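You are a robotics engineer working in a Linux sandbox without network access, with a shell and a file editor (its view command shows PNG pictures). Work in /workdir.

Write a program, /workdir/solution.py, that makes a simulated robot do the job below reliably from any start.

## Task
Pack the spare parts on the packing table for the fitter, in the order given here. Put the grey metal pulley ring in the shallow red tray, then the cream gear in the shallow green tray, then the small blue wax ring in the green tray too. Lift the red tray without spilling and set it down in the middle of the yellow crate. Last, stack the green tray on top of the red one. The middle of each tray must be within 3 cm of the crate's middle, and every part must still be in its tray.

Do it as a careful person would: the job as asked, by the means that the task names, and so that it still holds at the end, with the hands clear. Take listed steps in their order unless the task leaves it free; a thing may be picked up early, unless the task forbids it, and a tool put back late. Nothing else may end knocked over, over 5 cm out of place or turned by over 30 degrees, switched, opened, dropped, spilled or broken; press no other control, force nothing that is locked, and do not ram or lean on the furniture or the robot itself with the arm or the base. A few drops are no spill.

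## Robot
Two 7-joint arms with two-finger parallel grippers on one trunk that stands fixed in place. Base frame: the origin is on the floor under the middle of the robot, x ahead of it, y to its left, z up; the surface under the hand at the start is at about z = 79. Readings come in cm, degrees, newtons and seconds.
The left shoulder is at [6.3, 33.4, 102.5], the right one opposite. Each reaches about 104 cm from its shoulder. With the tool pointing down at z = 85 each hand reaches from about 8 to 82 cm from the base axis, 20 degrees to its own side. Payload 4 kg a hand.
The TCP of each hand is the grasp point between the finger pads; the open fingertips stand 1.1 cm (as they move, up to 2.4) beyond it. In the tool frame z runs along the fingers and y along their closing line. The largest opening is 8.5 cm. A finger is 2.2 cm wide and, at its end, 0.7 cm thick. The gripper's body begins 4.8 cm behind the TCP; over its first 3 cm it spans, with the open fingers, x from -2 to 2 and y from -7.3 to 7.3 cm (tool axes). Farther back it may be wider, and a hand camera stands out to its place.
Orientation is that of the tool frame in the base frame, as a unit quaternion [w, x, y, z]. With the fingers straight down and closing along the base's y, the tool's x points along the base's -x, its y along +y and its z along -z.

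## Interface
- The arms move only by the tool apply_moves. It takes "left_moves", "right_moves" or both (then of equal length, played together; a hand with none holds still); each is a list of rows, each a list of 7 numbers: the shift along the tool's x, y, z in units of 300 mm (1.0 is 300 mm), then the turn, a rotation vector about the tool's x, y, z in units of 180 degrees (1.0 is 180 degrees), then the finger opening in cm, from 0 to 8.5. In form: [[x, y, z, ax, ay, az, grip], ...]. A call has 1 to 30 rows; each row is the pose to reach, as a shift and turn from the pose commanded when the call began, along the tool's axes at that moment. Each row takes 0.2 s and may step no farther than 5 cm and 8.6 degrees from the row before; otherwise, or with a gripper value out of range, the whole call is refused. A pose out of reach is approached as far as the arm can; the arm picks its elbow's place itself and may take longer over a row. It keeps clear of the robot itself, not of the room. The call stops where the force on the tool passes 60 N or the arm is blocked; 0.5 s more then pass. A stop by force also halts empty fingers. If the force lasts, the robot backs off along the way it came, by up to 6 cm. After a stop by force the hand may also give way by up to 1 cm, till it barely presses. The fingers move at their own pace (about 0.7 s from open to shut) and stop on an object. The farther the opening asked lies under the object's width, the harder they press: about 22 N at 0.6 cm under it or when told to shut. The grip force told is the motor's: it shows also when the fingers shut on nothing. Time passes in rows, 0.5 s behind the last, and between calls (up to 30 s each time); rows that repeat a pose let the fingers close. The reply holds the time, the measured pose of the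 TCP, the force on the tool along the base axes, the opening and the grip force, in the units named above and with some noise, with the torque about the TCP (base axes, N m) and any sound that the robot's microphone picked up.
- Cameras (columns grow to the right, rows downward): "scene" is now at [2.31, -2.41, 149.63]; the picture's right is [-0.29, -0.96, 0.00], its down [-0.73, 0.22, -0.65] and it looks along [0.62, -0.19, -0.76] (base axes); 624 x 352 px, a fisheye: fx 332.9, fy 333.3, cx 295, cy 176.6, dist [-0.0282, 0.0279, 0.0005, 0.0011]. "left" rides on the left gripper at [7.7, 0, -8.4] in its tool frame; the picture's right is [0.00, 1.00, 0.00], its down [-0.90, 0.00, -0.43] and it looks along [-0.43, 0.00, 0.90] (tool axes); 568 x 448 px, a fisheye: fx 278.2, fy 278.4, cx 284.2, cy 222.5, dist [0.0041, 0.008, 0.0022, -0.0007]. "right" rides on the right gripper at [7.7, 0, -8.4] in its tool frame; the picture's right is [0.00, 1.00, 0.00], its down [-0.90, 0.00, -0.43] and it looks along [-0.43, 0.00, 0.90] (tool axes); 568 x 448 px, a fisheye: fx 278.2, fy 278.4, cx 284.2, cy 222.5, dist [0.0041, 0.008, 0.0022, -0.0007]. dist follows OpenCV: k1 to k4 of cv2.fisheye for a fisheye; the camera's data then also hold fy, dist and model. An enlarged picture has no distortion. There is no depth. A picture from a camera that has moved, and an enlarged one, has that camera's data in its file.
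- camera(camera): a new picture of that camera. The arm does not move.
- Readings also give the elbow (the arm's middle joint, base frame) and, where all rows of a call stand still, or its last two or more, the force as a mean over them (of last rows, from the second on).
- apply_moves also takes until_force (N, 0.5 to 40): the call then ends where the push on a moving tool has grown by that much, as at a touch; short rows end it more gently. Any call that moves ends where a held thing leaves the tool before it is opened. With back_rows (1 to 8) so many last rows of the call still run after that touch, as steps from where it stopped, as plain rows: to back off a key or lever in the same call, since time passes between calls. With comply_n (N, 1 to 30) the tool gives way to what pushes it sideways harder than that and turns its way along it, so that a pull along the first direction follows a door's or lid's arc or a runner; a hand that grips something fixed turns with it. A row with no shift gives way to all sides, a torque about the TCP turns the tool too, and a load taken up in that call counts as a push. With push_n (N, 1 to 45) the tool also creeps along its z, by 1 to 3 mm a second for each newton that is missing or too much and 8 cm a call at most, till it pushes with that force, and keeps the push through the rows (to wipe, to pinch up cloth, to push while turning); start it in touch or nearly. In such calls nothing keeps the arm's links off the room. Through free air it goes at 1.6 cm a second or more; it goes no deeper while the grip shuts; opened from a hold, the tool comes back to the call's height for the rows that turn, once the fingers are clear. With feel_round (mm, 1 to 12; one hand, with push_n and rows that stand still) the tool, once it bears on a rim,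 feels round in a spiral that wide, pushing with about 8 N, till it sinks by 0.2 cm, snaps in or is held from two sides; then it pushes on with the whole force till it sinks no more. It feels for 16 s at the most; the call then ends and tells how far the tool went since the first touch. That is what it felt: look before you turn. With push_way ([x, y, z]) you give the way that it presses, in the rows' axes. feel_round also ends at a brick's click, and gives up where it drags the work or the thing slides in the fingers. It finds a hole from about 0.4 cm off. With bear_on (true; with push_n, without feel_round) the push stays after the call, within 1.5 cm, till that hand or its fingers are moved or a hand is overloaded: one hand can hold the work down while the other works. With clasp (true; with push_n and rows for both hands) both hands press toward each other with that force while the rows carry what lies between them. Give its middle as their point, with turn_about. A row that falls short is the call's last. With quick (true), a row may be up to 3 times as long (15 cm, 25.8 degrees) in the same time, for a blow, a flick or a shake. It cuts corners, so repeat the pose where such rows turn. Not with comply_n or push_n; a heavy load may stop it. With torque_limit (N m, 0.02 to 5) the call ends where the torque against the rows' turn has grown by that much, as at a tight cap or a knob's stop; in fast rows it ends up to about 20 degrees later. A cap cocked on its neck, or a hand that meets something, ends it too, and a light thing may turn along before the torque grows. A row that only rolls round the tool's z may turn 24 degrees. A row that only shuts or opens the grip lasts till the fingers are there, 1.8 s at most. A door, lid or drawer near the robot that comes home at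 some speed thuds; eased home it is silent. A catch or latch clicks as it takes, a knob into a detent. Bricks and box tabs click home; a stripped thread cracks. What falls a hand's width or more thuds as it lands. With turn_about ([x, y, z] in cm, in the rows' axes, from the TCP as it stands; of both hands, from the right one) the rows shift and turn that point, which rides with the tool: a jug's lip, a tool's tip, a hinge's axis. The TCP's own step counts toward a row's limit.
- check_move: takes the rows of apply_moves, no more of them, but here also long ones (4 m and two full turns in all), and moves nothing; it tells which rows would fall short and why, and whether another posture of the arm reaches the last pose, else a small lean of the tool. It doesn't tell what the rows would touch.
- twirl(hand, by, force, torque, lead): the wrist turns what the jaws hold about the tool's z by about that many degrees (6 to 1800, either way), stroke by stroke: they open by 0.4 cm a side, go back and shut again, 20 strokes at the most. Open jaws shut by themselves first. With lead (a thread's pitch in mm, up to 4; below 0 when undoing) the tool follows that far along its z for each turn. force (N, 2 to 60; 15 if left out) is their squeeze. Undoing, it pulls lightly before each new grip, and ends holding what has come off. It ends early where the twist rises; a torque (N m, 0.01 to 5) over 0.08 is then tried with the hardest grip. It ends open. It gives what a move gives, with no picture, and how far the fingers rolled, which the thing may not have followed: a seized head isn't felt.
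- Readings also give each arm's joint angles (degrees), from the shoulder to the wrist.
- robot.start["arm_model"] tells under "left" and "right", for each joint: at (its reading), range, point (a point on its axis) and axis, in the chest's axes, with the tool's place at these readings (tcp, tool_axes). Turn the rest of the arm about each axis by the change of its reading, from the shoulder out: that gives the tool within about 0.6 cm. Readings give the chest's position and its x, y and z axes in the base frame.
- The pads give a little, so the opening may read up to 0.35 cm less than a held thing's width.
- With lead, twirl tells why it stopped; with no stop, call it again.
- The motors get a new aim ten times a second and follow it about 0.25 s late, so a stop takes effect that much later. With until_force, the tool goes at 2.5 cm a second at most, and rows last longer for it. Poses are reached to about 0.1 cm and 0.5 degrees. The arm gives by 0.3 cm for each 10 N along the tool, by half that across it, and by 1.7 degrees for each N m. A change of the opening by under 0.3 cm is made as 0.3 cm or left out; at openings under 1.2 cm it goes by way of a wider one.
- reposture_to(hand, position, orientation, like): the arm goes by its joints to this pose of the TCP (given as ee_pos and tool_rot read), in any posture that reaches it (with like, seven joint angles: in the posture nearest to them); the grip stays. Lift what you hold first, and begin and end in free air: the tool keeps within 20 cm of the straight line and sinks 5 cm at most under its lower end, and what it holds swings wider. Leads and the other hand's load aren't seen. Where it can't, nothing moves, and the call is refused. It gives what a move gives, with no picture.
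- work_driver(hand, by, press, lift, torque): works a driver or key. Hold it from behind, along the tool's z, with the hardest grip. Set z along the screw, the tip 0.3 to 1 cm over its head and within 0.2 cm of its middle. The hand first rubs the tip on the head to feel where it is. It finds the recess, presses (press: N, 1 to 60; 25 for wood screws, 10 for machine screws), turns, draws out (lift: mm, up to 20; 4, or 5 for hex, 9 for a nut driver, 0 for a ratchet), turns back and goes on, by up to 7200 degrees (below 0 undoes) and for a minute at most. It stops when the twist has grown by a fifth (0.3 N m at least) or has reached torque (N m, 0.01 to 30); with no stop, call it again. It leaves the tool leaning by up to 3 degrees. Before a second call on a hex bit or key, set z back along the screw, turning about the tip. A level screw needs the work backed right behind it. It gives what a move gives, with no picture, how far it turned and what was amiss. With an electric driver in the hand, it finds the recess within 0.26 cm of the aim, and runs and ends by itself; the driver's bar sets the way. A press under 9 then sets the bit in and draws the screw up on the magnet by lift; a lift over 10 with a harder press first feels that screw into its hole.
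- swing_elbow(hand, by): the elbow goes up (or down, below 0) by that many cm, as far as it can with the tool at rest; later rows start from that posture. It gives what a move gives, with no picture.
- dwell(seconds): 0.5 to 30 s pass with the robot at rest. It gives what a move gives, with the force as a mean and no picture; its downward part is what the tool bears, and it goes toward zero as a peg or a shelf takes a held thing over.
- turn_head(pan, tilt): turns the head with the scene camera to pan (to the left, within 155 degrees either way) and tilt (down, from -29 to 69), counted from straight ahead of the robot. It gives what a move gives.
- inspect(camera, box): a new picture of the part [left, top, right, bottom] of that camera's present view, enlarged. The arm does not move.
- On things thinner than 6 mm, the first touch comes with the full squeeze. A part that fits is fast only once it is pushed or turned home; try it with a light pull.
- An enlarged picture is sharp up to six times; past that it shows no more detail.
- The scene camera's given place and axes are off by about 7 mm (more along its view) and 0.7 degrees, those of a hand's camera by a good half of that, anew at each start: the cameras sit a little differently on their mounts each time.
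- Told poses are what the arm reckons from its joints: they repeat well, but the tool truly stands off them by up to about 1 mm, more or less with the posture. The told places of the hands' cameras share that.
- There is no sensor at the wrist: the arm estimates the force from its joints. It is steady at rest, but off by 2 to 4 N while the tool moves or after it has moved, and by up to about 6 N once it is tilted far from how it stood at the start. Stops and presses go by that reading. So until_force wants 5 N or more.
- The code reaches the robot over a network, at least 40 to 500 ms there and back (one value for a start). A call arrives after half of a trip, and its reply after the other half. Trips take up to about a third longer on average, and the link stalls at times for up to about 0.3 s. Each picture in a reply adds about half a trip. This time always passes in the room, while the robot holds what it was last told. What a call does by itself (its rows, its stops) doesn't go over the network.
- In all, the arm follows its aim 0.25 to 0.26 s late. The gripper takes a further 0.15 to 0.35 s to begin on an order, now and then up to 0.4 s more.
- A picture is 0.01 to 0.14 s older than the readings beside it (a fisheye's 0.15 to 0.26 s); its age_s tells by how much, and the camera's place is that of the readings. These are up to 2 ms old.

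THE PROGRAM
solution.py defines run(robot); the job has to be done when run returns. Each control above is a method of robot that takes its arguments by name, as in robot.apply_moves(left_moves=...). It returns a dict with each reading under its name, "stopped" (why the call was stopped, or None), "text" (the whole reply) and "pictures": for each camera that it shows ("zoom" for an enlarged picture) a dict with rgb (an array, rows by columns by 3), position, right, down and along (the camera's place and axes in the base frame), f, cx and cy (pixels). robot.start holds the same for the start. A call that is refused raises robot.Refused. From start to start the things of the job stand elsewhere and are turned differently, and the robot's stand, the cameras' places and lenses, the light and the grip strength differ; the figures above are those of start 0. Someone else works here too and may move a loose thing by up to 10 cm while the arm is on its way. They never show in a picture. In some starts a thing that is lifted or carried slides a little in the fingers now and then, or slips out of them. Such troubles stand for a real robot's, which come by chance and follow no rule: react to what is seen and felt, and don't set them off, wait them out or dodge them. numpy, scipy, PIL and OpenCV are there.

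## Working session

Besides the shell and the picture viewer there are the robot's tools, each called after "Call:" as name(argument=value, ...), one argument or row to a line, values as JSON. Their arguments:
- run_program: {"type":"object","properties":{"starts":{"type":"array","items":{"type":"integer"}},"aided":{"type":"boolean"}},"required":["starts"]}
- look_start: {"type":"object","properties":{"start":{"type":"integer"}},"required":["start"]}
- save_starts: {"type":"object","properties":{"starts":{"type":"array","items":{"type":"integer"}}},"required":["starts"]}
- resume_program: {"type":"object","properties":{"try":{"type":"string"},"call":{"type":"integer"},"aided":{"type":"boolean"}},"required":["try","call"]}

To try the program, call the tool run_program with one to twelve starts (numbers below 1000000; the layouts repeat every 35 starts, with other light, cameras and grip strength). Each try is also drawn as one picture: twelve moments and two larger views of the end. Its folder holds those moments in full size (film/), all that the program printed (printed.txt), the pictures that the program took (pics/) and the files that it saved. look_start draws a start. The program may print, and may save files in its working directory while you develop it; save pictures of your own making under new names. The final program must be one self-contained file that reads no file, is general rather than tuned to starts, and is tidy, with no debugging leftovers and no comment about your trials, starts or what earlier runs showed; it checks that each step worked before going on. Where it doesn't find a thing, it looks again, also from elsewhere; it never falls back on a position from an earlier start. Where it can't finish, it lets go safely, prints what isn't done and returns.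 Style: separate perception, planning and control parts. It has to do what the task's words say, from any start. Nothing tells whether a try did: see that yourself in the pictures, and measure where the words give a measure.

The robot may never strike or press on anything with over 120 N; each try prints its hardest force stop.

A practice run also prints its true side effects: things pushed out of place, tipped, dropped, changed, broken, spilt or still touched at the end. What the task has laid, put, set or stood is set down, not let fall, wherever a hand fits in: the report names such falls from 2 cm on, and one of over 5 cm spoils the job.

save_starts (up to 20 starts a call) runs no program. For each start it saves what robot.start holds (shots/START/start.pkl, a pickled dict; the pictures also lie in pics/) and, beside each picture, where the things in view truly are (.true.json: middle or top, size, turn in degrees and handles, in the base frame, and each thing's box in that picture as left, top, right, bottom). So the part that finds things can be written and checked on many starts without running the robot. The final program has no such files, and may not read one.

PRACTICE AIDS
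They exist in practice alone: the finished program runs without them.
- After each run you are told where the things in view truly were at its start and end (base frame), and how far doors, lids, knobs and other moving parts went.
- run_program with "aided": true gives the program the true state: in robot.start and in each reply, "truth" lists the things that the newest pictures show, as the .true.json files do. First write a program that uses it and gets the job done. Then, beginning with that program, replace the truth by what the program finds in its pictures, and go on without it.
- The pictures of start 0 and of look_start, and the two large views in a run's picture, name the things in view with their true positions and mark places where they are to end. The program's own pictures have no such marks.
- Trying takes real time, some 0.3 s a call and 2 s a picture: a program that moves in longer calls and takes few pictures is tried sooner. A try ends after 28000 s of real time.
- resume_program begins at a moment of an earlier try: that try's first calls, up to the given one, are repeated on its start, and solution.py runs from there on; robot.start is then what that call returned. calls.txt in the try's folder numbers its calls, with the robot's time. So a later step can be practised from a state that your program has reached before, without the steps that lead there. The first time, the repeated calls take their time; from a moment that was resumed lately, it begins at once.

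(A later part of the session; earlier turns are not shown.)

View /workdir/dev/m0.png

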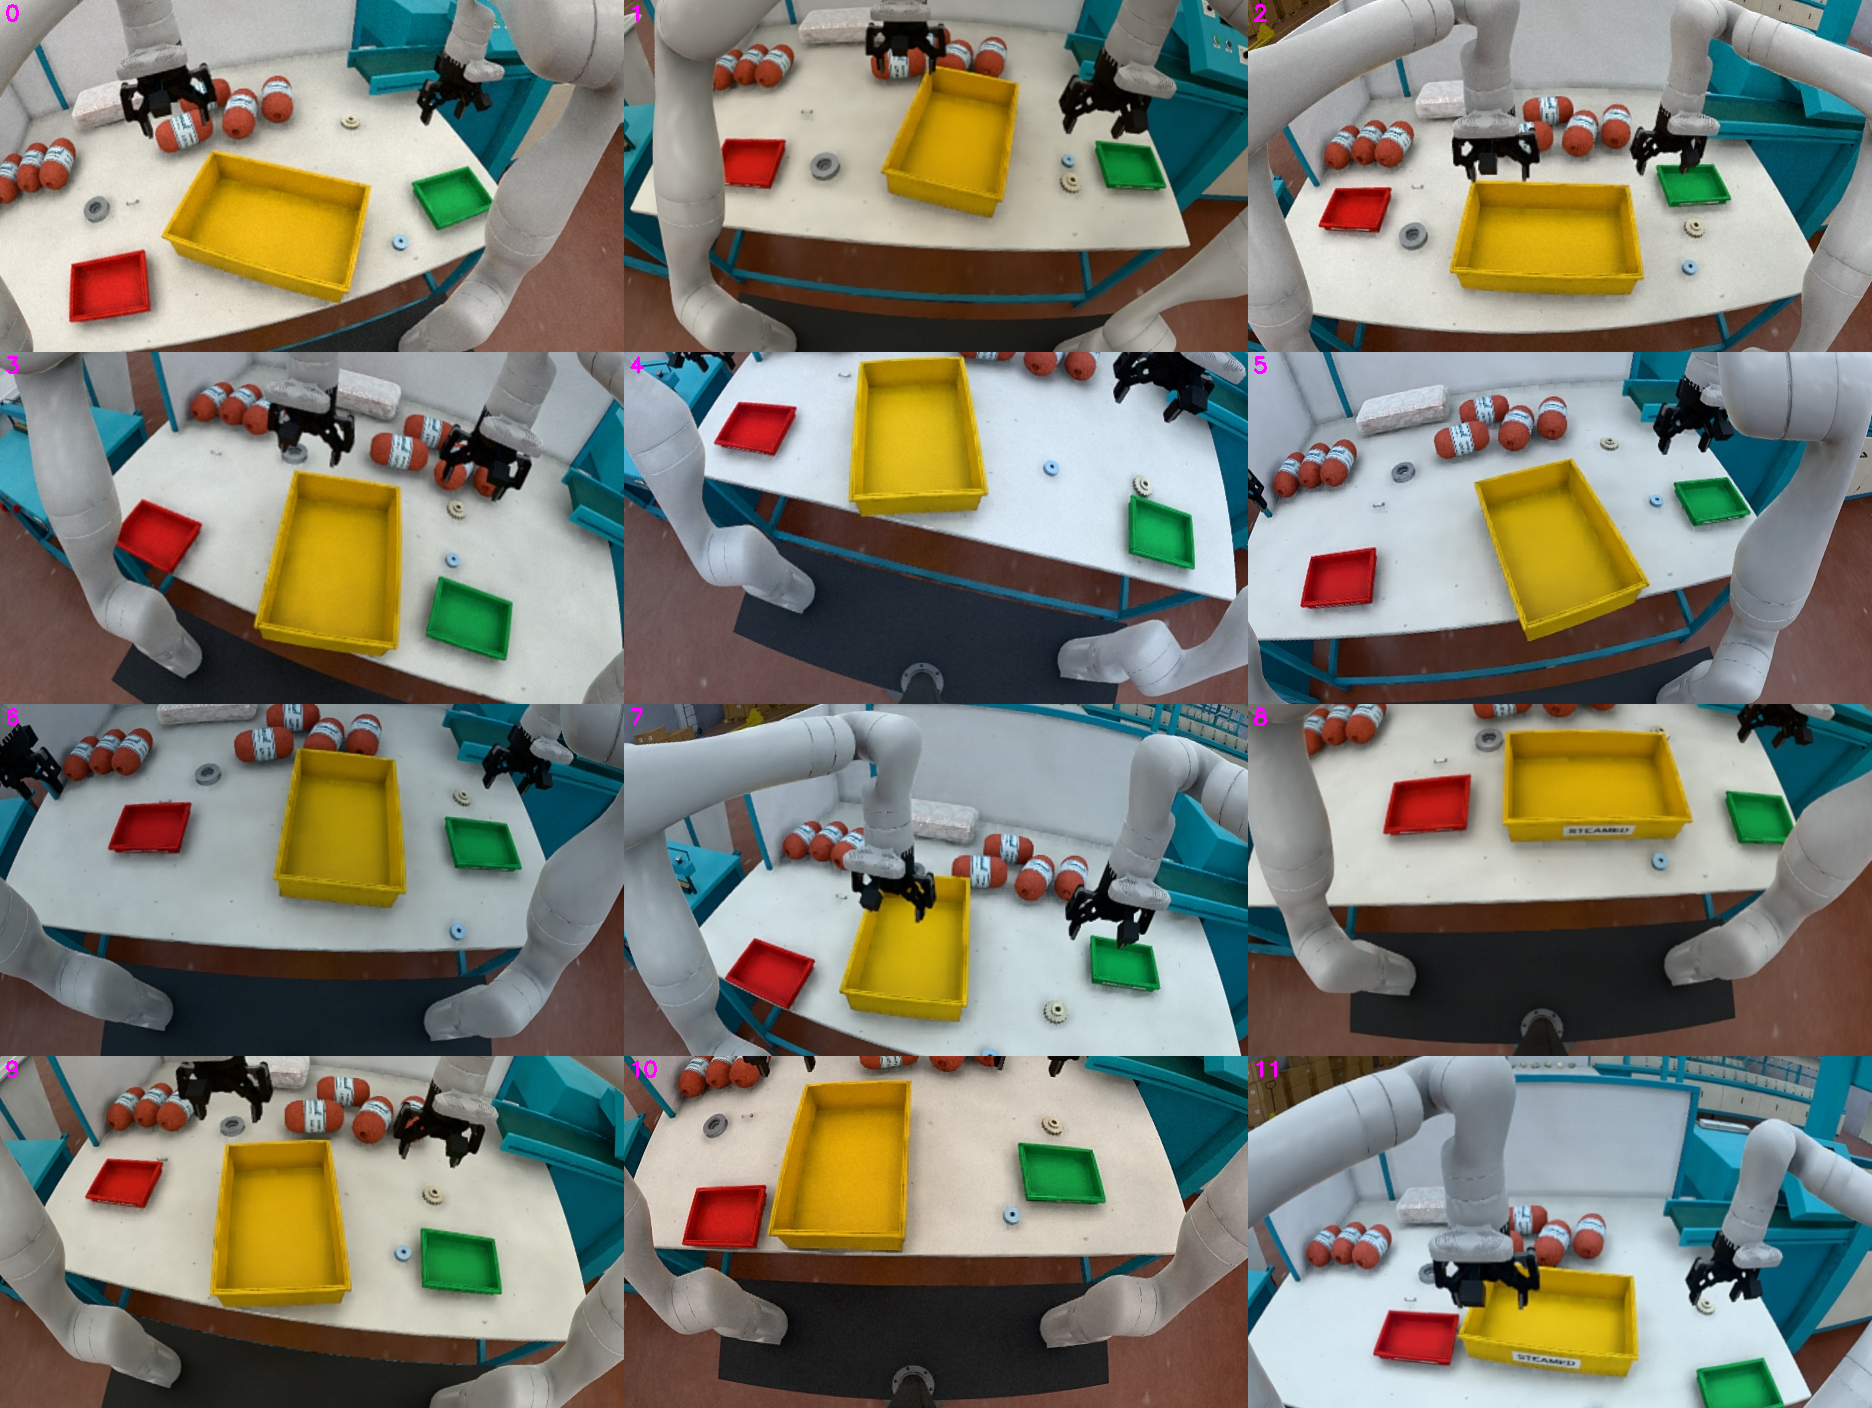

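View /workdir/dev/m3.png

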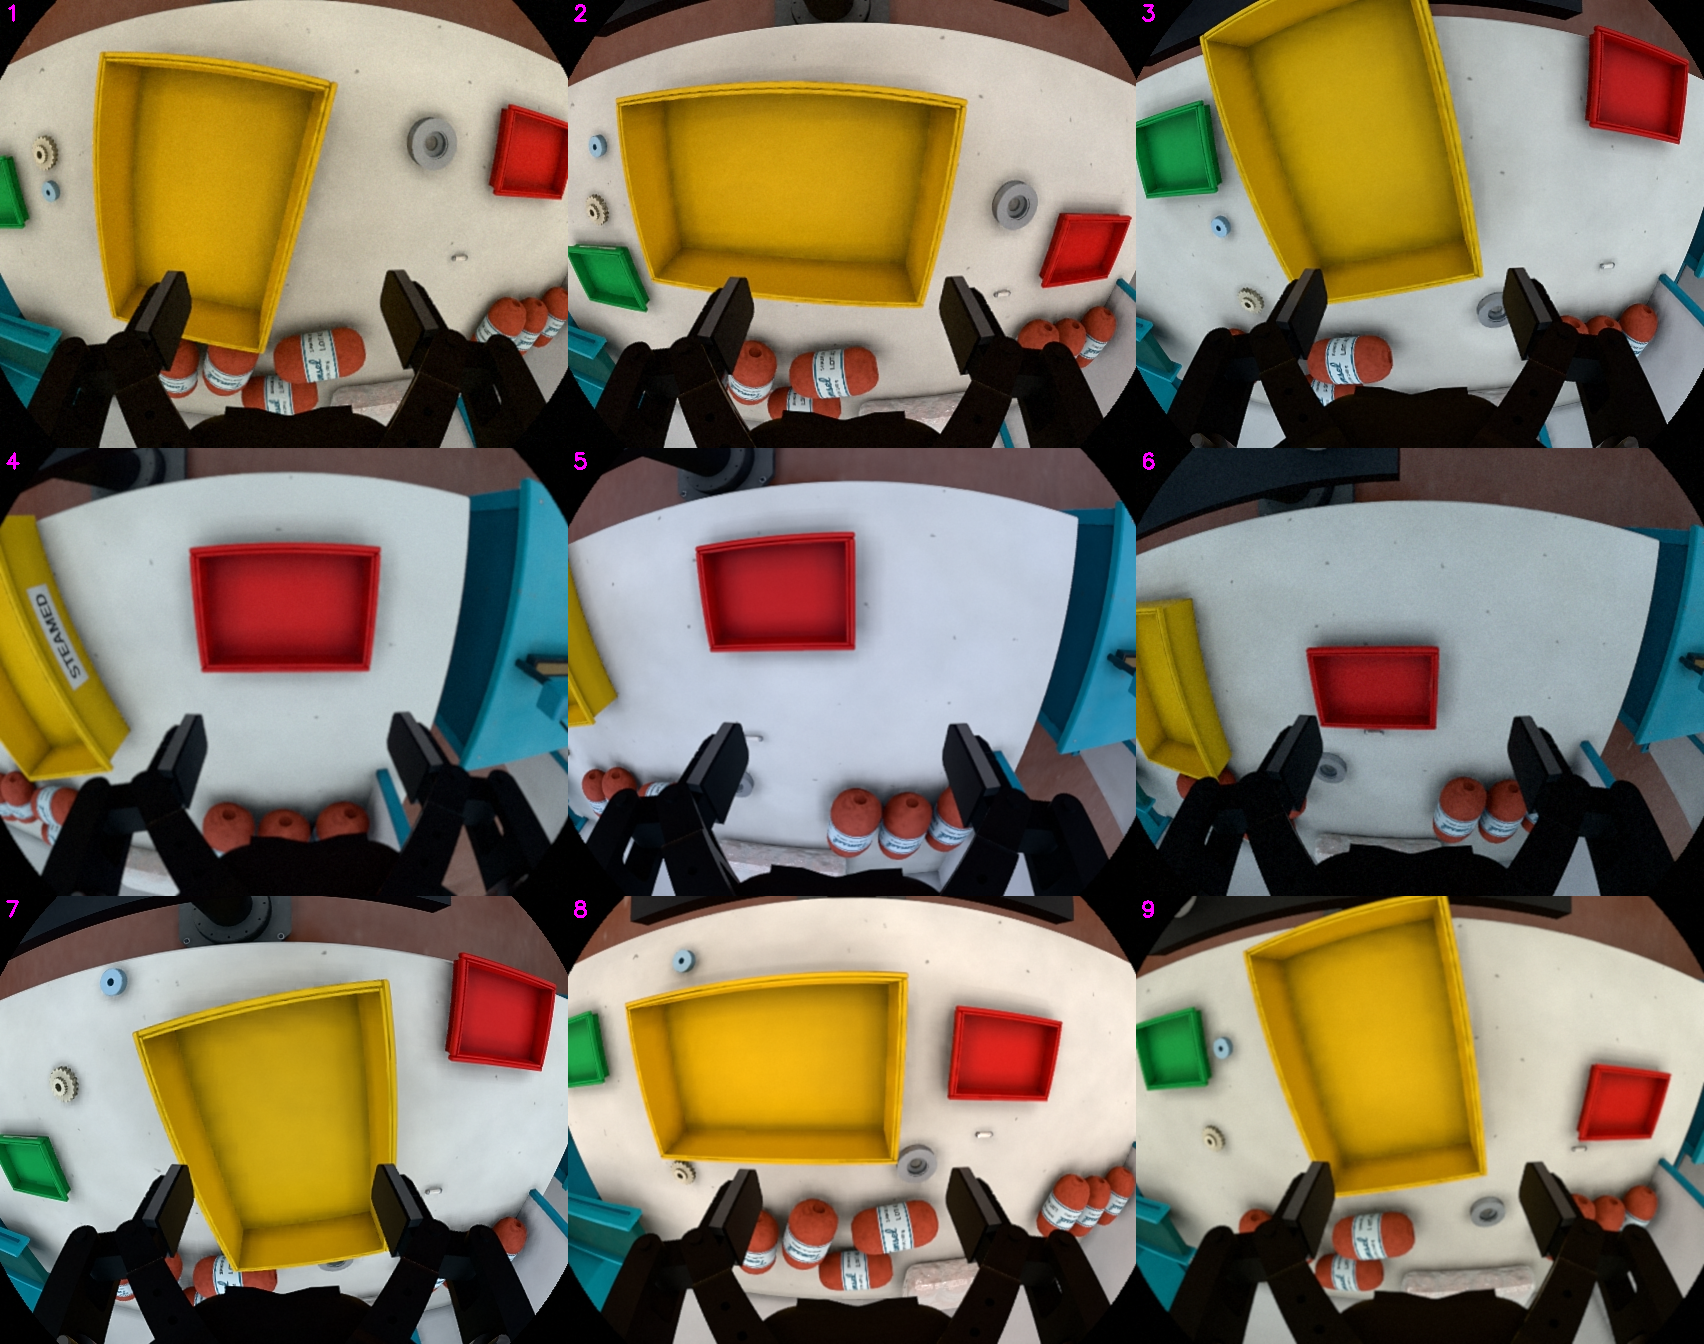

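View /workdir/dev/m1.png

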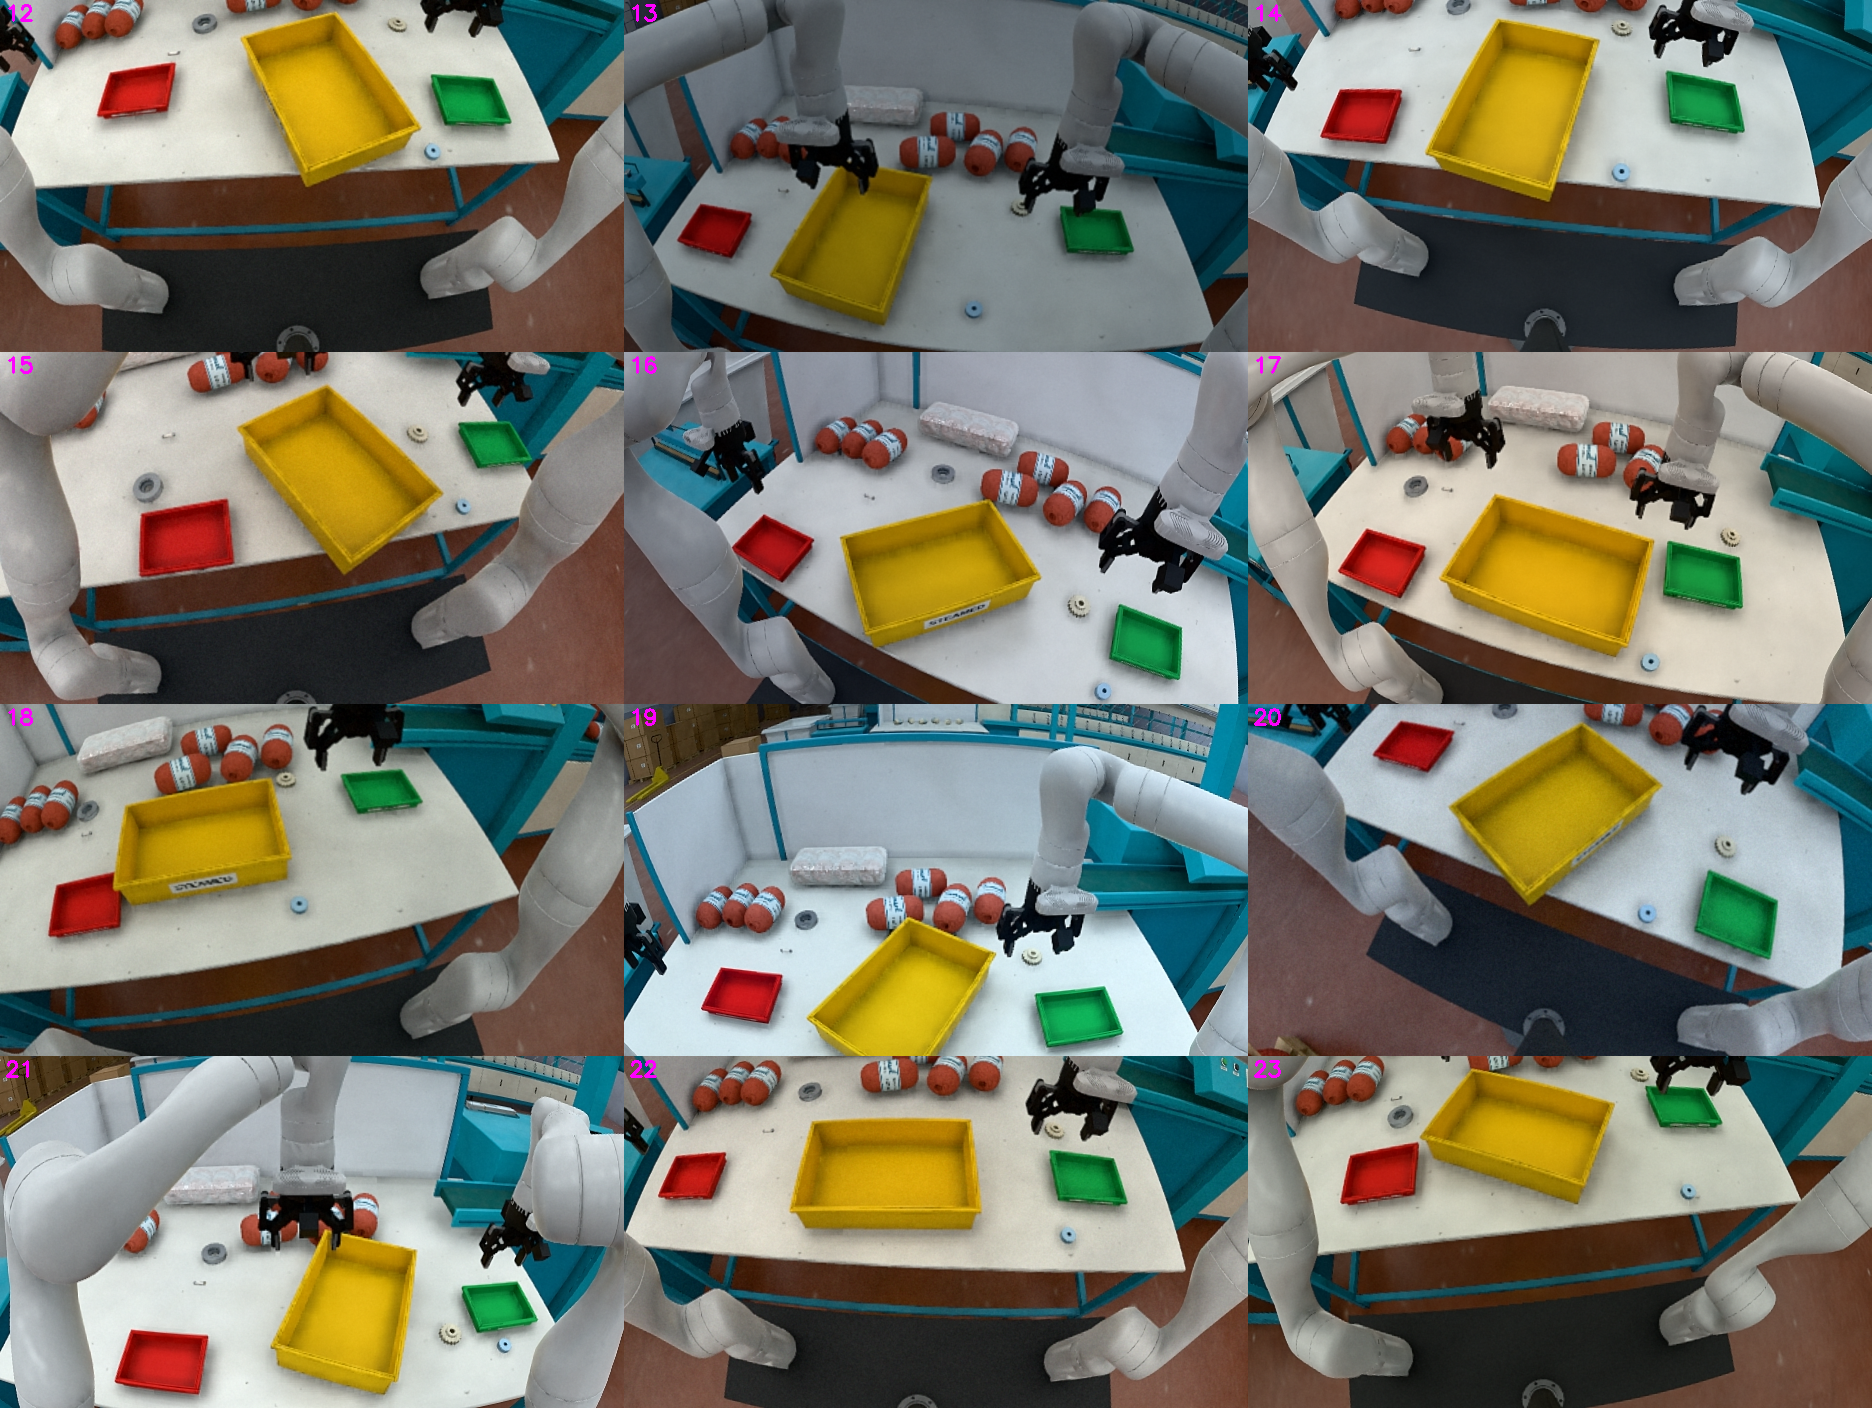

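View /workdir/dev/m2.png

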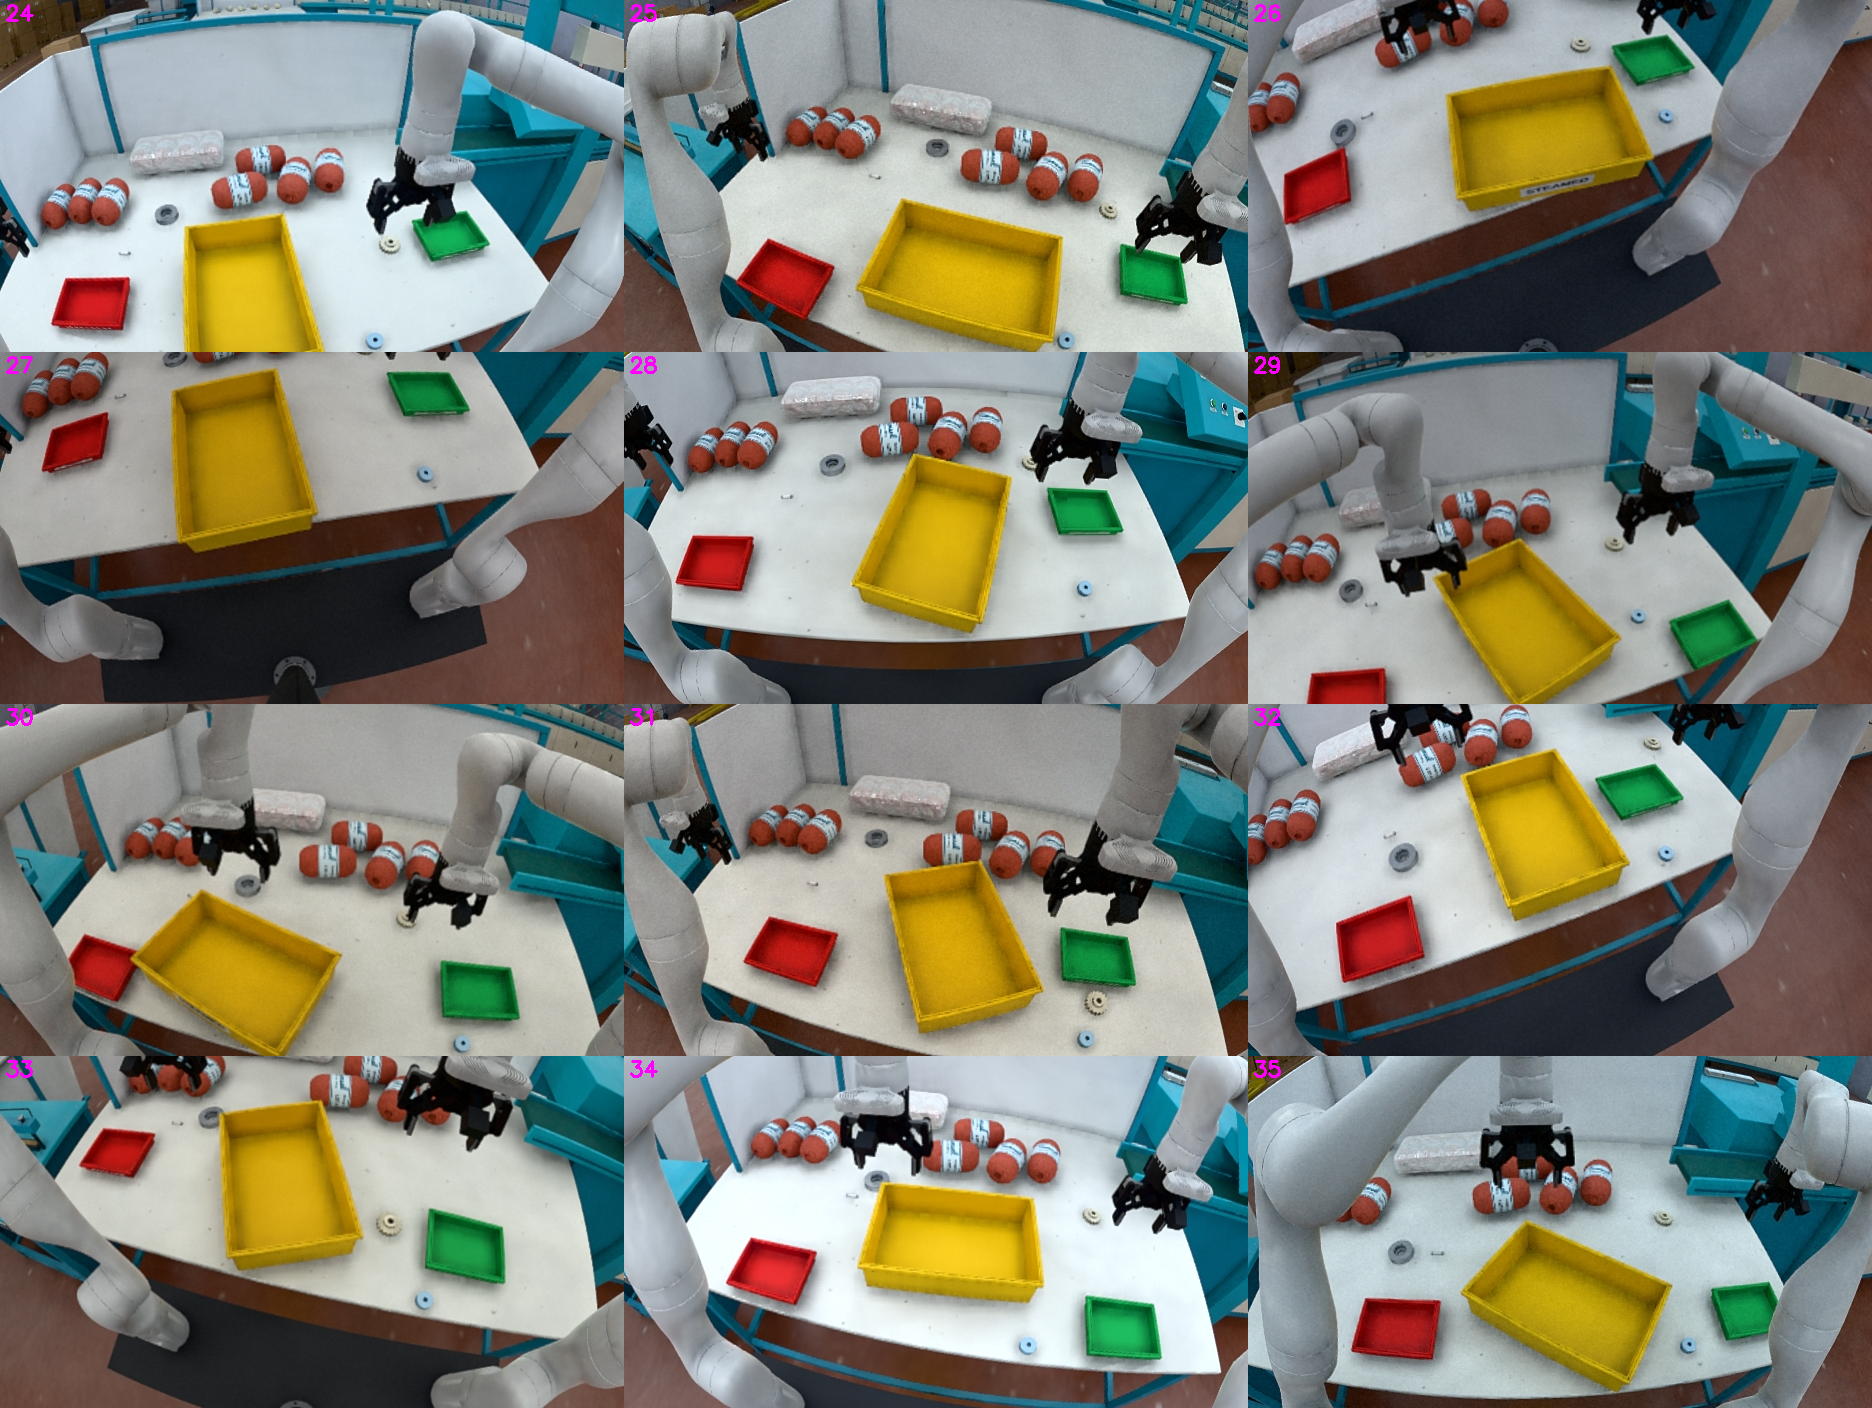

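```bash
cd /workdir; cat > dev/lib0.py <<'E'
import numpy as np, cv2, time, pickle
from scipy.spatial.transform import Rotation as Rot

def q2R(q): return Rot.from_quat([q[1],q[2],q[3],q[0]]).as_matrix()
def R2q(R):
    q=Rot.from_matrix(R).as_quat(); return [q[3],q[0],q[1],q[2]]
DOWN=np.diag([-1.,1,-1])
def Rz(a): return Rot.from_euler('z',a,degrees=True).as_matrix()
def Ry(a): return Rot.from_euler('y',a,degrees=True).as_matrix()
def Rx(a): return Rot.from_euler('x',a,degrees=True).as_matrix()
class Arm:
    def __init__(s,robot,hand):
        s.r=robot; s.h=hand; s.last=robot.start
        s.p=np.array(robot.start[hand+'_ee_pos']); s.R=q2R(robot.start[hand+'_tool_rot']); s.g=8.5
    def sync(s,rep):
        s.last=rep; s.p=np.array(rep[s.h+'_ee_pos']); s.R=q2R(rep[s.h+'_tool_rot'])
    def go(s,p=None,R=None,g=None,step=4.0,astep=7.0,hold=0,**kw):
        p=s.p if p is None else np.array(p,float); R=s.R if R is None else R
        if g is not None: s.g=g
        d=s.R.T@(p-s.p); w=Rot.from_matrix(s.R.T@R).as_rotvec(degrees=True)
        n=int(max(1,np.ceil(np.linalg.norm(d)/step),np.ceil(np.linalg.norm(w)/astep)))
        if n+hold>30:
            f=20/n
            s.go(s.p+(p-s.p)*f, s.R@Rot.from_rotvec(w*f,degrees=True).as_matrix(),step=step,astep=astep,**kw)
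            return s.go(p,R,step=step,astep=astep,hold=hold,**kw)
        rows=[[*(d*k/n/30),*(w*k/n/180),s.g] for k in list(range(1,n+1))+[n]*hold]
        rows=[[float(x) for x in r] for r in rows]
        t=time.time()
        rep=s.r.apply_moves(**{s.h+'_moves':rows},**kw)
        s.last=rep
        h=s.h
        print('go',h,np.round(p,1),'->',rep[h+'_ee_pos'],'F',rep[h+'_force'],'T',rep[h+'_wrist_torque'],'w',rep[h+'_grip_width'],rep[h+'_grip_force'],'stop',rep['stopped'],'t',rep['time'],list(rep['pictures']),'J',rep[h+'_joint angles'])
        if rep['stopped'] or np.linalg.norm(np.array(rep[h+'_ee_pos'])-p)>1: 
            print(rep['text']); s.sync(rep)
        else: s.p=p; s.R=R
        return rep
def truth(rep,name):
    t=rep['truth']
    if isinstance(t,dict): t=t['things']
    for x in t:
        if x['name']==name and 'centre' in x: return x
E
cat > dev/e1.py <<'E'
def run(robot):
    print(robot.start.keys()); print(robot.start['truth'])
    L=Arm(robot,'left'); R=Arm(robot,'right')
    pu=np.array(truth(robot.start,'bare pulley')['centre'])
    rt=np.array(truth(robot.start,'failed sample tray')['centre'])
    ge=np.array(truth(robot.start,'nylon change gear')['centre'])
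    wx=np.array(truth(robot.start,'wax ring')['centre'])
    rep=L.go([pu[0],pu[1],100],DOWN)
    print(rep['text'])
    L.go([pu[0]+2,pu[1],86],DOWN)
    robot.camera(camera='left')
    robot.inspect(camera='left',box=[184,100,384,300])
    L.go([rt[0]+7,rt[1],92],DOWN)
    robot.camera(camera='left')
    L.go([rt[0]+16,rt[1],84],DOWN@Ry(0))
    robot.camera(camera='left')
    L.go([rt[0]+16,rt[1],95],DOWN)
    L.go([rt[0]-5,rt[1],88],Ry(-35)@DOWN)
    L.go([rt[0]-7,rt[1],85],Ry(-35)@DOWN)
    robot.camera(camera='left')
    robot.inspect(camera='left',box=[184,100,384,300])
    R.go([ge[0],ge[1],95],DOWN)
    R.go([ge[0],ge[1],85],DOWN)
    robot.camera(camera='right')
    robot.inspect(camera='right',box=[184,100,384,300])
    R.go([ge[0],ge[1],100],DOWN)
    R.go([wx[0],wx[1],100],DOWN)
    R.go([wx[0],wx[1]-4,86],DOWN)
    robot.camera(camera='right')
    robot.inspect(camera='right',box=[234,100,434,300])
    print(robot.check_move(right_moves=[[0,0,-0.3,0,0,0,8.5],[-2,0,-0.3,0,0,0,8.5]]))
E
cat dev/lib0.py dev/e1.py > solution.py
```

```text
(no output)
```

Call:
run_program(
  starts=[0],
  aided=true,
)

```text
start 0: the program ran to its end; ended at 38 s after 23 calls; force stops 0; side effects: none; picture: runs/003_start0/film.png
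truly, at the start (base frame, cm): bare pulley middle [63.2, 38.1, 80.0], turned -25.0 degrees; failed sample tray top [37.5, 33.0, 79.4], turned -90.0 degrees; nylon change gear middle [75.7, -44.0, 80.1], turned -37.0 degrees; passed sample tray top [37.9, -60.0, 79.4], turned -90.0 degrees; wax ring middle [31.0, -38.3, 79.8], turned -72.0 degrees; failed sample tray middle [37.5, 33.0, 80.7], turned -90.0 degrees; steamed yarn crate top [43.5, -9.2, 79.4], turned 57.0 degrees; passed sample tray middle [37.9, -60.0, 80.7], turned -90.0 degrees; steamed yarn crate middle [43.5, -9.2, 84.0], turned 57.0 degrees
truly, at the end (base frame, cm): bare pulley middle [58.3, 35.3, 80.0], turned -26.0 degrees; failed sample tray top [37.5, 33.0, 79.4], turned -90.0 degrees; nylon change gear middle [75.7, -44.0, 80.1], turned -37.0 degrees; passed sample tray top [37.9, -60.0, 79.4], turned -90.0 degrees; wax ring middle [31.0, -38.3, 79.8], turned -72.0 degrees; failed sample tray middle [37.5, 33.0, 80.7], turned -90.0 degrees; steamed yarn crate top [43.5, -9.2, 79.4], turned 57.0 degrees; passed sample tray middle [37.9, -60.0, 80.7], turned -90.0 degrees; cartridge fuse middle [63.0, 26.5, 79.5], turned -90.0 degrees; steamed yarn crate middle [43.5, -9.2, 84.0], turned 57.0 degrees
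, 0.07]
right_grip_width: 8.51
right_grip_force: 0.1
right_joint angles: [-8.5, 69.3, 38.5, 1.6, -38.0, 108.9, -170.4]
right_elbow: [45.0, -39.48, 117.0]
right hand out of reach, approached as far as the arm can: row 3 (row 3: joint 4 at its end (1 is at the shoulder); short by 0.5 cm and 0.0 degrees)
right joints allow a turn about the tool's z of: [0.0, -340.0]
chest position: [0.01, -0.0, 102.48]
chest axes: [[1.0, 0.0, 0.0], [0.0, 1.0, 0.0], [0.0, 0.0, 1.0]]
head pan, tilt: [-16.9, 49.6]
go right [ 31.  -38.3 100. ] -> [30.97, -38.27, 100.02] F [1.2, 0.2, 2.1] T [0.17, 0.17, 0.08] w 8.51 0.0 stop None t 33.9 [] J [39.9, -8.4, 46.6, 120.9, 6.6, 64.4, -176.3]
go right [ 31.  -42.3  86. ] -> [30.91, -42.28, 85.96] F [-0.8, 1.6, 2.1] T [-0.37, -0.34, 0.17] w 8.51 0.0 stop None t 35.7 [] J [13.3, 15.5, 41.5, 135.1, -18.4, 34.9, -137.5]
{'stopped': None, 'text': 'right hand would fall short: row 2 (row 2: joint 4 at its end (1 is at the shoulder); short by 15.8 cm and 0.0 degrees; no clear posture reaches the last pose from here)', 'right hand would fall short': 'row 2 (row 2: joint 4 at its end (1 is at the shoulder); short by 15.8 cm and 0.0 degrees; no clear posture reaches the last pose from here)', 'truth': [{'name': 'bare pulley', 'centre': [58.3, 35.3, 80.0], 'size': [8.0, 7.6, 2.0], 'yaw': -26.0, 'tilt': 0, 'foot_top_z': [79.0, 81.0]}, {'name': 'failed sample tray', 'top': [37.5, 33.0, 79.4], 'size': [18.4, 12.4], 'yaw': -90.0}, {'name': 'nylon change gear', 'centre': [75.7, -44.0, 80.1], 'size': [5.9, 5.9, 2.2], 'yaw': -37.0, 'tilt': 0, 'foot_top_z': [79.0, 81.2]}, {'name': 'passed sample tray', 'top': [37.9, -60.0, 79.4], 'size': [18.4, 12.4], 'yaw': -90.0}, {'name': 'wax ring', 'centre': [31.0, -38.3, 79.8], 'size': [3.9, 3.9, 1.6], 'yaw': -72.0, 'tilt': 0, 'foot_top_z':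 [79.0, 80.6]}, {'name': 'failed sample tray', 'centre': [37.5, 33.0, 80.7], 'size': [21.6, 15.6, 3.5], 'yaw': -90.0, 'tilt': 0, 'foot_top_z': [79.0, 82.5]}, {'name': 'steamed yarn crate', 'top': [43.5, -9.2, 79.4], 'size': [38.4, 24.4], 'yaw': 57.0}, {'name': 'passed sample tray', 'centre': [37.9, -60.0, 80.7], 'size': [21.6, 15.6, 3.5], 'yaw': -90.0, 'tilt': 0, 'foot_top_z': [79.0, 82.5]}, {'name': 'cartridge fuse', 'centre': [63.0, 26.5, 79.5], 'size': [3.8, 1.0, 1.0], 'yaw': -90.0, 'tilt': 0, 'foot_top_z': [79.0, 80.0]}, {'name': 'steamed yarn crate', 'centre': [43.5, -9.2, 84.0], 'size': [41.6, 27.6, 10.0], 'yaw': 57.0, 'tilt': 0, 'foot_top_z': [79.0, 89.0]}], 'pictures': {}}
```

```bash
cd /workdir/runs/003_start0; ls . pics film; cut -c1-330 printed.txt | grep -v "^{" | head -70; cat calls.txt | cut -c1-150
```

```text
.:
calls.txt
film
film.png
pics
printed.txt
solution.py

film:
00_0s.png
01_5s.png
02_5s.png
03_13s.png
04_18s.png
05_18s.png
06_24s.png
07_24s.png
08_30s.png
09_36s.png
10_36s.png
11_38s.png

pics:
000_left.json
000_left.png
000_right.json
000_right.png
000_scene.json
000_scene.png
004_left.json
004_left.png
005_zoom.json
005_zoom.png
007_left.json
007_left.png
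010_left.json
010_left.png
015_left.json
015_left.png
016_zoom.json
016_zoom.png
020_right.json
020_right.png
021_zoom.json
021_zoom.png
027_right.json
027_right.png
028_zoom.json
028_zoom.png
dict_keys(['stopped', 'text', 'time', 'left_ee_pos', 'left_tool_rot', 'left_force', 'left_wrist_torque', 'left_grip_width', 'left_grip_force', 'left_joint angles', 'left_elbow', 'right_ee_pos', 'right_tool_rot', 'right_force', 'right_wrist_torque', 'right_grip_width', 'right_grip_force', 'right_joint angles', 'right_elbow', 'che
[{'name': 'bare pulley', 'centre': [63.2, 38.1, 80.0], 'size': [8.0, 7.6, 2.0], 'yaw': -25.0, 'tilt': 0, 'foot_top_z': [79.0, 81.0]}, {'name': 'failed sample tray', 'top': [37.5, 33.0, 79.4], 'size': [18.4, 12.4], 'yaw': -90.0}, {'name': 'nylon change gear', 'centre': [75.7, -44.0, 80.1], 'size': [5.9, 5.9, 2.2], 'yaw': -37.0, '
go left [ 63.2  38.1 100. ] -> [63.19, 37.99, 100.08] F [-1.7, -0.3, -0.9] T [0.13, -0.27, 0.09] w 8.51 0.0 stop None t 3.7 [] J [-16.2, 40.9, -24.6, 58.6, 15.9, 83.4, 175.3]
time: 3.7
left_ee_pos: [63.19, 37.99, 100.08]
left_tool_rot: [0.0, 0.0, 1.0, 0.0]
left_force: [-1.7, -0.3, -0.9]
left_wrist_torque: [0.13, -0.27, 0.09]
left_grip_width: 8.51
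left_grip_force: 0.0
left_joint angles: [-16.2, 40.9, -24.6, 58.6, 15.9, 83.4, 175.3]
left_elbow: [32.09, 41.2, 134.39]
right_ee_pos: [41.88, -46.62, 109.16]
right_tool_rot: [0.0, 0.0, 1.0, 0.0]
right_force: [0.3, -0.4, 0.1]
right_wrist_torque: [0.24, -0.07, 0.13]
right_grip_width: 8.51
right_grip_force: 0.2
right_joint angles: [21.7, 12.6, 54.2, 88.6, -10.2, 84.1, -147.0]
right_elbow: [15.29, -30.19, 143.41]
left joints allow a turn about the tool's z of: [0.0, -360.0]
chest position: [0.01, -0.0, 102.48]
chest axes: [[1.0, 0.0, 0.0], [0.0, 1.0, 0.0], [0.0, 0.0, 1.0]]
head pan, tilt: [-16.9, 49.6]
go left [65.2 38.1 86. ] -> [65.31, 37.99, 86.13] F [-0.8, 1.7, 0.7] T [-0.18, -0.26, 0.04] w 8.51 0.1 stop None t 5.5 [] J [-17.5, 50.9, -26.7, 67.1, 22.2, 66.8, 170.7]
go left [44.5 33.  92. ] -> [44.61, 32.99, 92.08] F [0.2, -0.4, 0.0] T [0.12, -0.09, 0.14] w 8.51 0.0 stop None t 9.7 [] J [-25.9, 23.0, -34.4, 107.7, 15.8, 54.0, 164.2]
go left [53.5 33.  84. ] -> [53.54, 33.02, 84.13] F [-0.3, 1.2, 0.2] T [-0.07, -0.11, -0.06] w 8.51 0.0 stop None t 12.9 [] J [-17.8, 39.3, -27.6, 96.7, 22.5, 49.6, 160.7]
go left [53.5 33.  95. ] -> [53.54, 33.01, 94.99] F [0.2, -1.2, -0.2] T [0.12, -0.06, 0.07] w 8.51 0.0 stop None t 15.9 [] J [-20.6, 31.2, -32.2, 88.0, 17.6, 65.8, 164.9]
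go left [32.5 33.  88. ] -> [37.89, 33.07, 89.76] F [1.6, 2.0, 1.1] T [-0.28, 0.14, -0.03] w 8.51 0.0 stop None t 18.1 [] J [-45.0, 5.9, -46.8, 145.0, 43.7, 6.6, 136.8]
time: 18.1
left_ee_pos: [37.89, 33.07, 89.76]
left_tool_rot: [0.226, 0.0, 0.974, 0.0]
left_force: [1.6, 2.0, 1.1]
left_wrist_torque: [-0.28, 0.14, -0.03]
left_grip_width: 8.51
left_grip_force: 0.0
left_joint angles: [-45.0, 5.9, -46.8, 145.0, 43.7, 6.6, 136.8]
left_elbow: [8.2, 36.19, 144.41]
left hand out of reach, approached as far as the arm can: row 5 (row 5: joint 4 at its end (1 is at the shoulder); short by 2.0 cm and 3.0 degrees)
right_ee_pos: [41.88, -46.61, 109.16]
right_tool_rot: [0.0, 0.0, 1.0, 0.0]
right_force: [0.1, 0.6, 0.3]
right_wrist_torque: [-0.2, -0.07, 0.25]
right_grip_width: 8.51
right_grip_force: 0.1
right_joint angles: [21.7, 12.6, 54.2, 88.6, -10.2, 84.1, -147.0]
right_elbow: [15.29, -30.19, 143.41]
left joints allow a turn about the tool's z of: [80.0, -340.0]
chest position: [0.01, -0.0, 102.48]
chest axes: [[1.0, 0.0, 0.0], [0.0, 1.0, 0.0], [0.0, 0.0, 1.0]]
head pan, tilt: [-16.9, 49.6]
go left [30.5 33.  85. ] -> [37.82, 32.97, 89.74] F [1.2, 2.0, 1.6] T [-0.25, 0.14, -0.05] w 8.51 0.0 stop None t 19.4 [] J [-48.9, 6.4, -51.5, 145.0, 49.2, 7.4, 131.1]
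time: 19.4
left_ee_pos: [37.82, 32.97, 89.74]
left_tool_rot: [0.226, 0.0, 0.974, 0.0]
left_force: [1.2, 2.0, 1.6]
left_wrist_torque: [-0.25, 0.14, -0.05]
left_grip_width: 8.51
left_grip_force: 0.0
left_joint angles: [-48.9, 6.4, -51.5, 145.0, 49.2, 7.4, 131.1]
left_elbow: [8.2, 36.71, 144.29]
left hand out of reach, approached as far as the arm can: row 1 (row 1: joint 4 at its end (1 is at the shoulder); short by 2.8 cm and 3.0 degrees)
right_ee_pos: [41.88, -46.62, 109.17]
right_tool_rot: [0.0, 0.0, 1.0, 0.0]
right_force: [0.2, 0.5, 0.2]
right_wrist_torque: [-0.19, -0.06, 0.25]
right_grip_width: 8.51
right_grip_force: 0.0
right_joint angles: [21.7, 12.6, 54.2, 88.5, -10.2, 84.1, -147.0]
right_elbow: [15.29, -30.19, 143.41]
1 3.7 s apply_moves
2 5.5 s apply_moves
3 5.9 s camera
4 6.5 s inspect
5 9.7 s apply_moves
6 10.1 s camera
7 12.9 s apply_moves
8 13.3 s camera
9 15.9 s apply_moves
10 18.1 s apply_moves
11 19.4 s apply_moves
12 19.8 s camera
13 20.4 s inspect
14 24.2 s apply_moves
15 26.1 s apply_moves
16 26.5 s camera
17 27.2 s inspect
18 29.9 s apply_moves
19 33.9 s apply_moves
20 35.7 s apply_moves
21 36.1 s camera
22 36.8 s inspect
23 37.5 s check_move
```

```bash
cd /workdir; cat > dev/grid.py <<'E'
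import sys, cv2, numpy as np, os
out=sys.argv[1]; cols=int(sys.argv[2]); files=sys.argv[3:]
W=int(os.environ.get('W',568)); H=int(os.environ.get('H',448))
M=np.zeros((((len(files)+cols-1)//cols)*H,cols*W,3),np.uint8)
for k,f in enumerate(files):
    im=cv2.imread(f); s=min(W/im.shape[1],H/im.shape[0]); im=cv2.resize(im,None,fx=s,fy=s,interpolation=cv2.INTER_AREA if s<1 else cv2.INTER_CUBIC)[:H,:W]
    cv2.putText(im,os.path.basename(f),(5,16),0,0.5,(255,0,255),1)
    M[(k//cols)*H:(k//cols)*H+im.shape[0],(k%cols)*W:(k%cols)*W+im.shape[1]]=im
cv2.imwrite(out,M)
E
python3 dev/grid.py dev/g.png 3 runs/003_start0/pics/0{04,05,07,10,15,20,21,27,28}*.png; cat runs/003_start0/pics/005_zoom.json; python3 -c "
import cv2; print(cv2.imread('/workdir/runs/003_start0/pics/005_zoom.png').shape)"
```

```text
{"position": [57.59, 38.1, 94.6], "right": [-0.0005, 1.0, 0.0003], "down": [0.9022, 0.0004, 0.4313], "along": [0.4313, 0.0006, -0.9022], "f": 705.1, "cx": 284.3, "cy": 352.2, "age_s": 0.245}(568, 568, 3)
```

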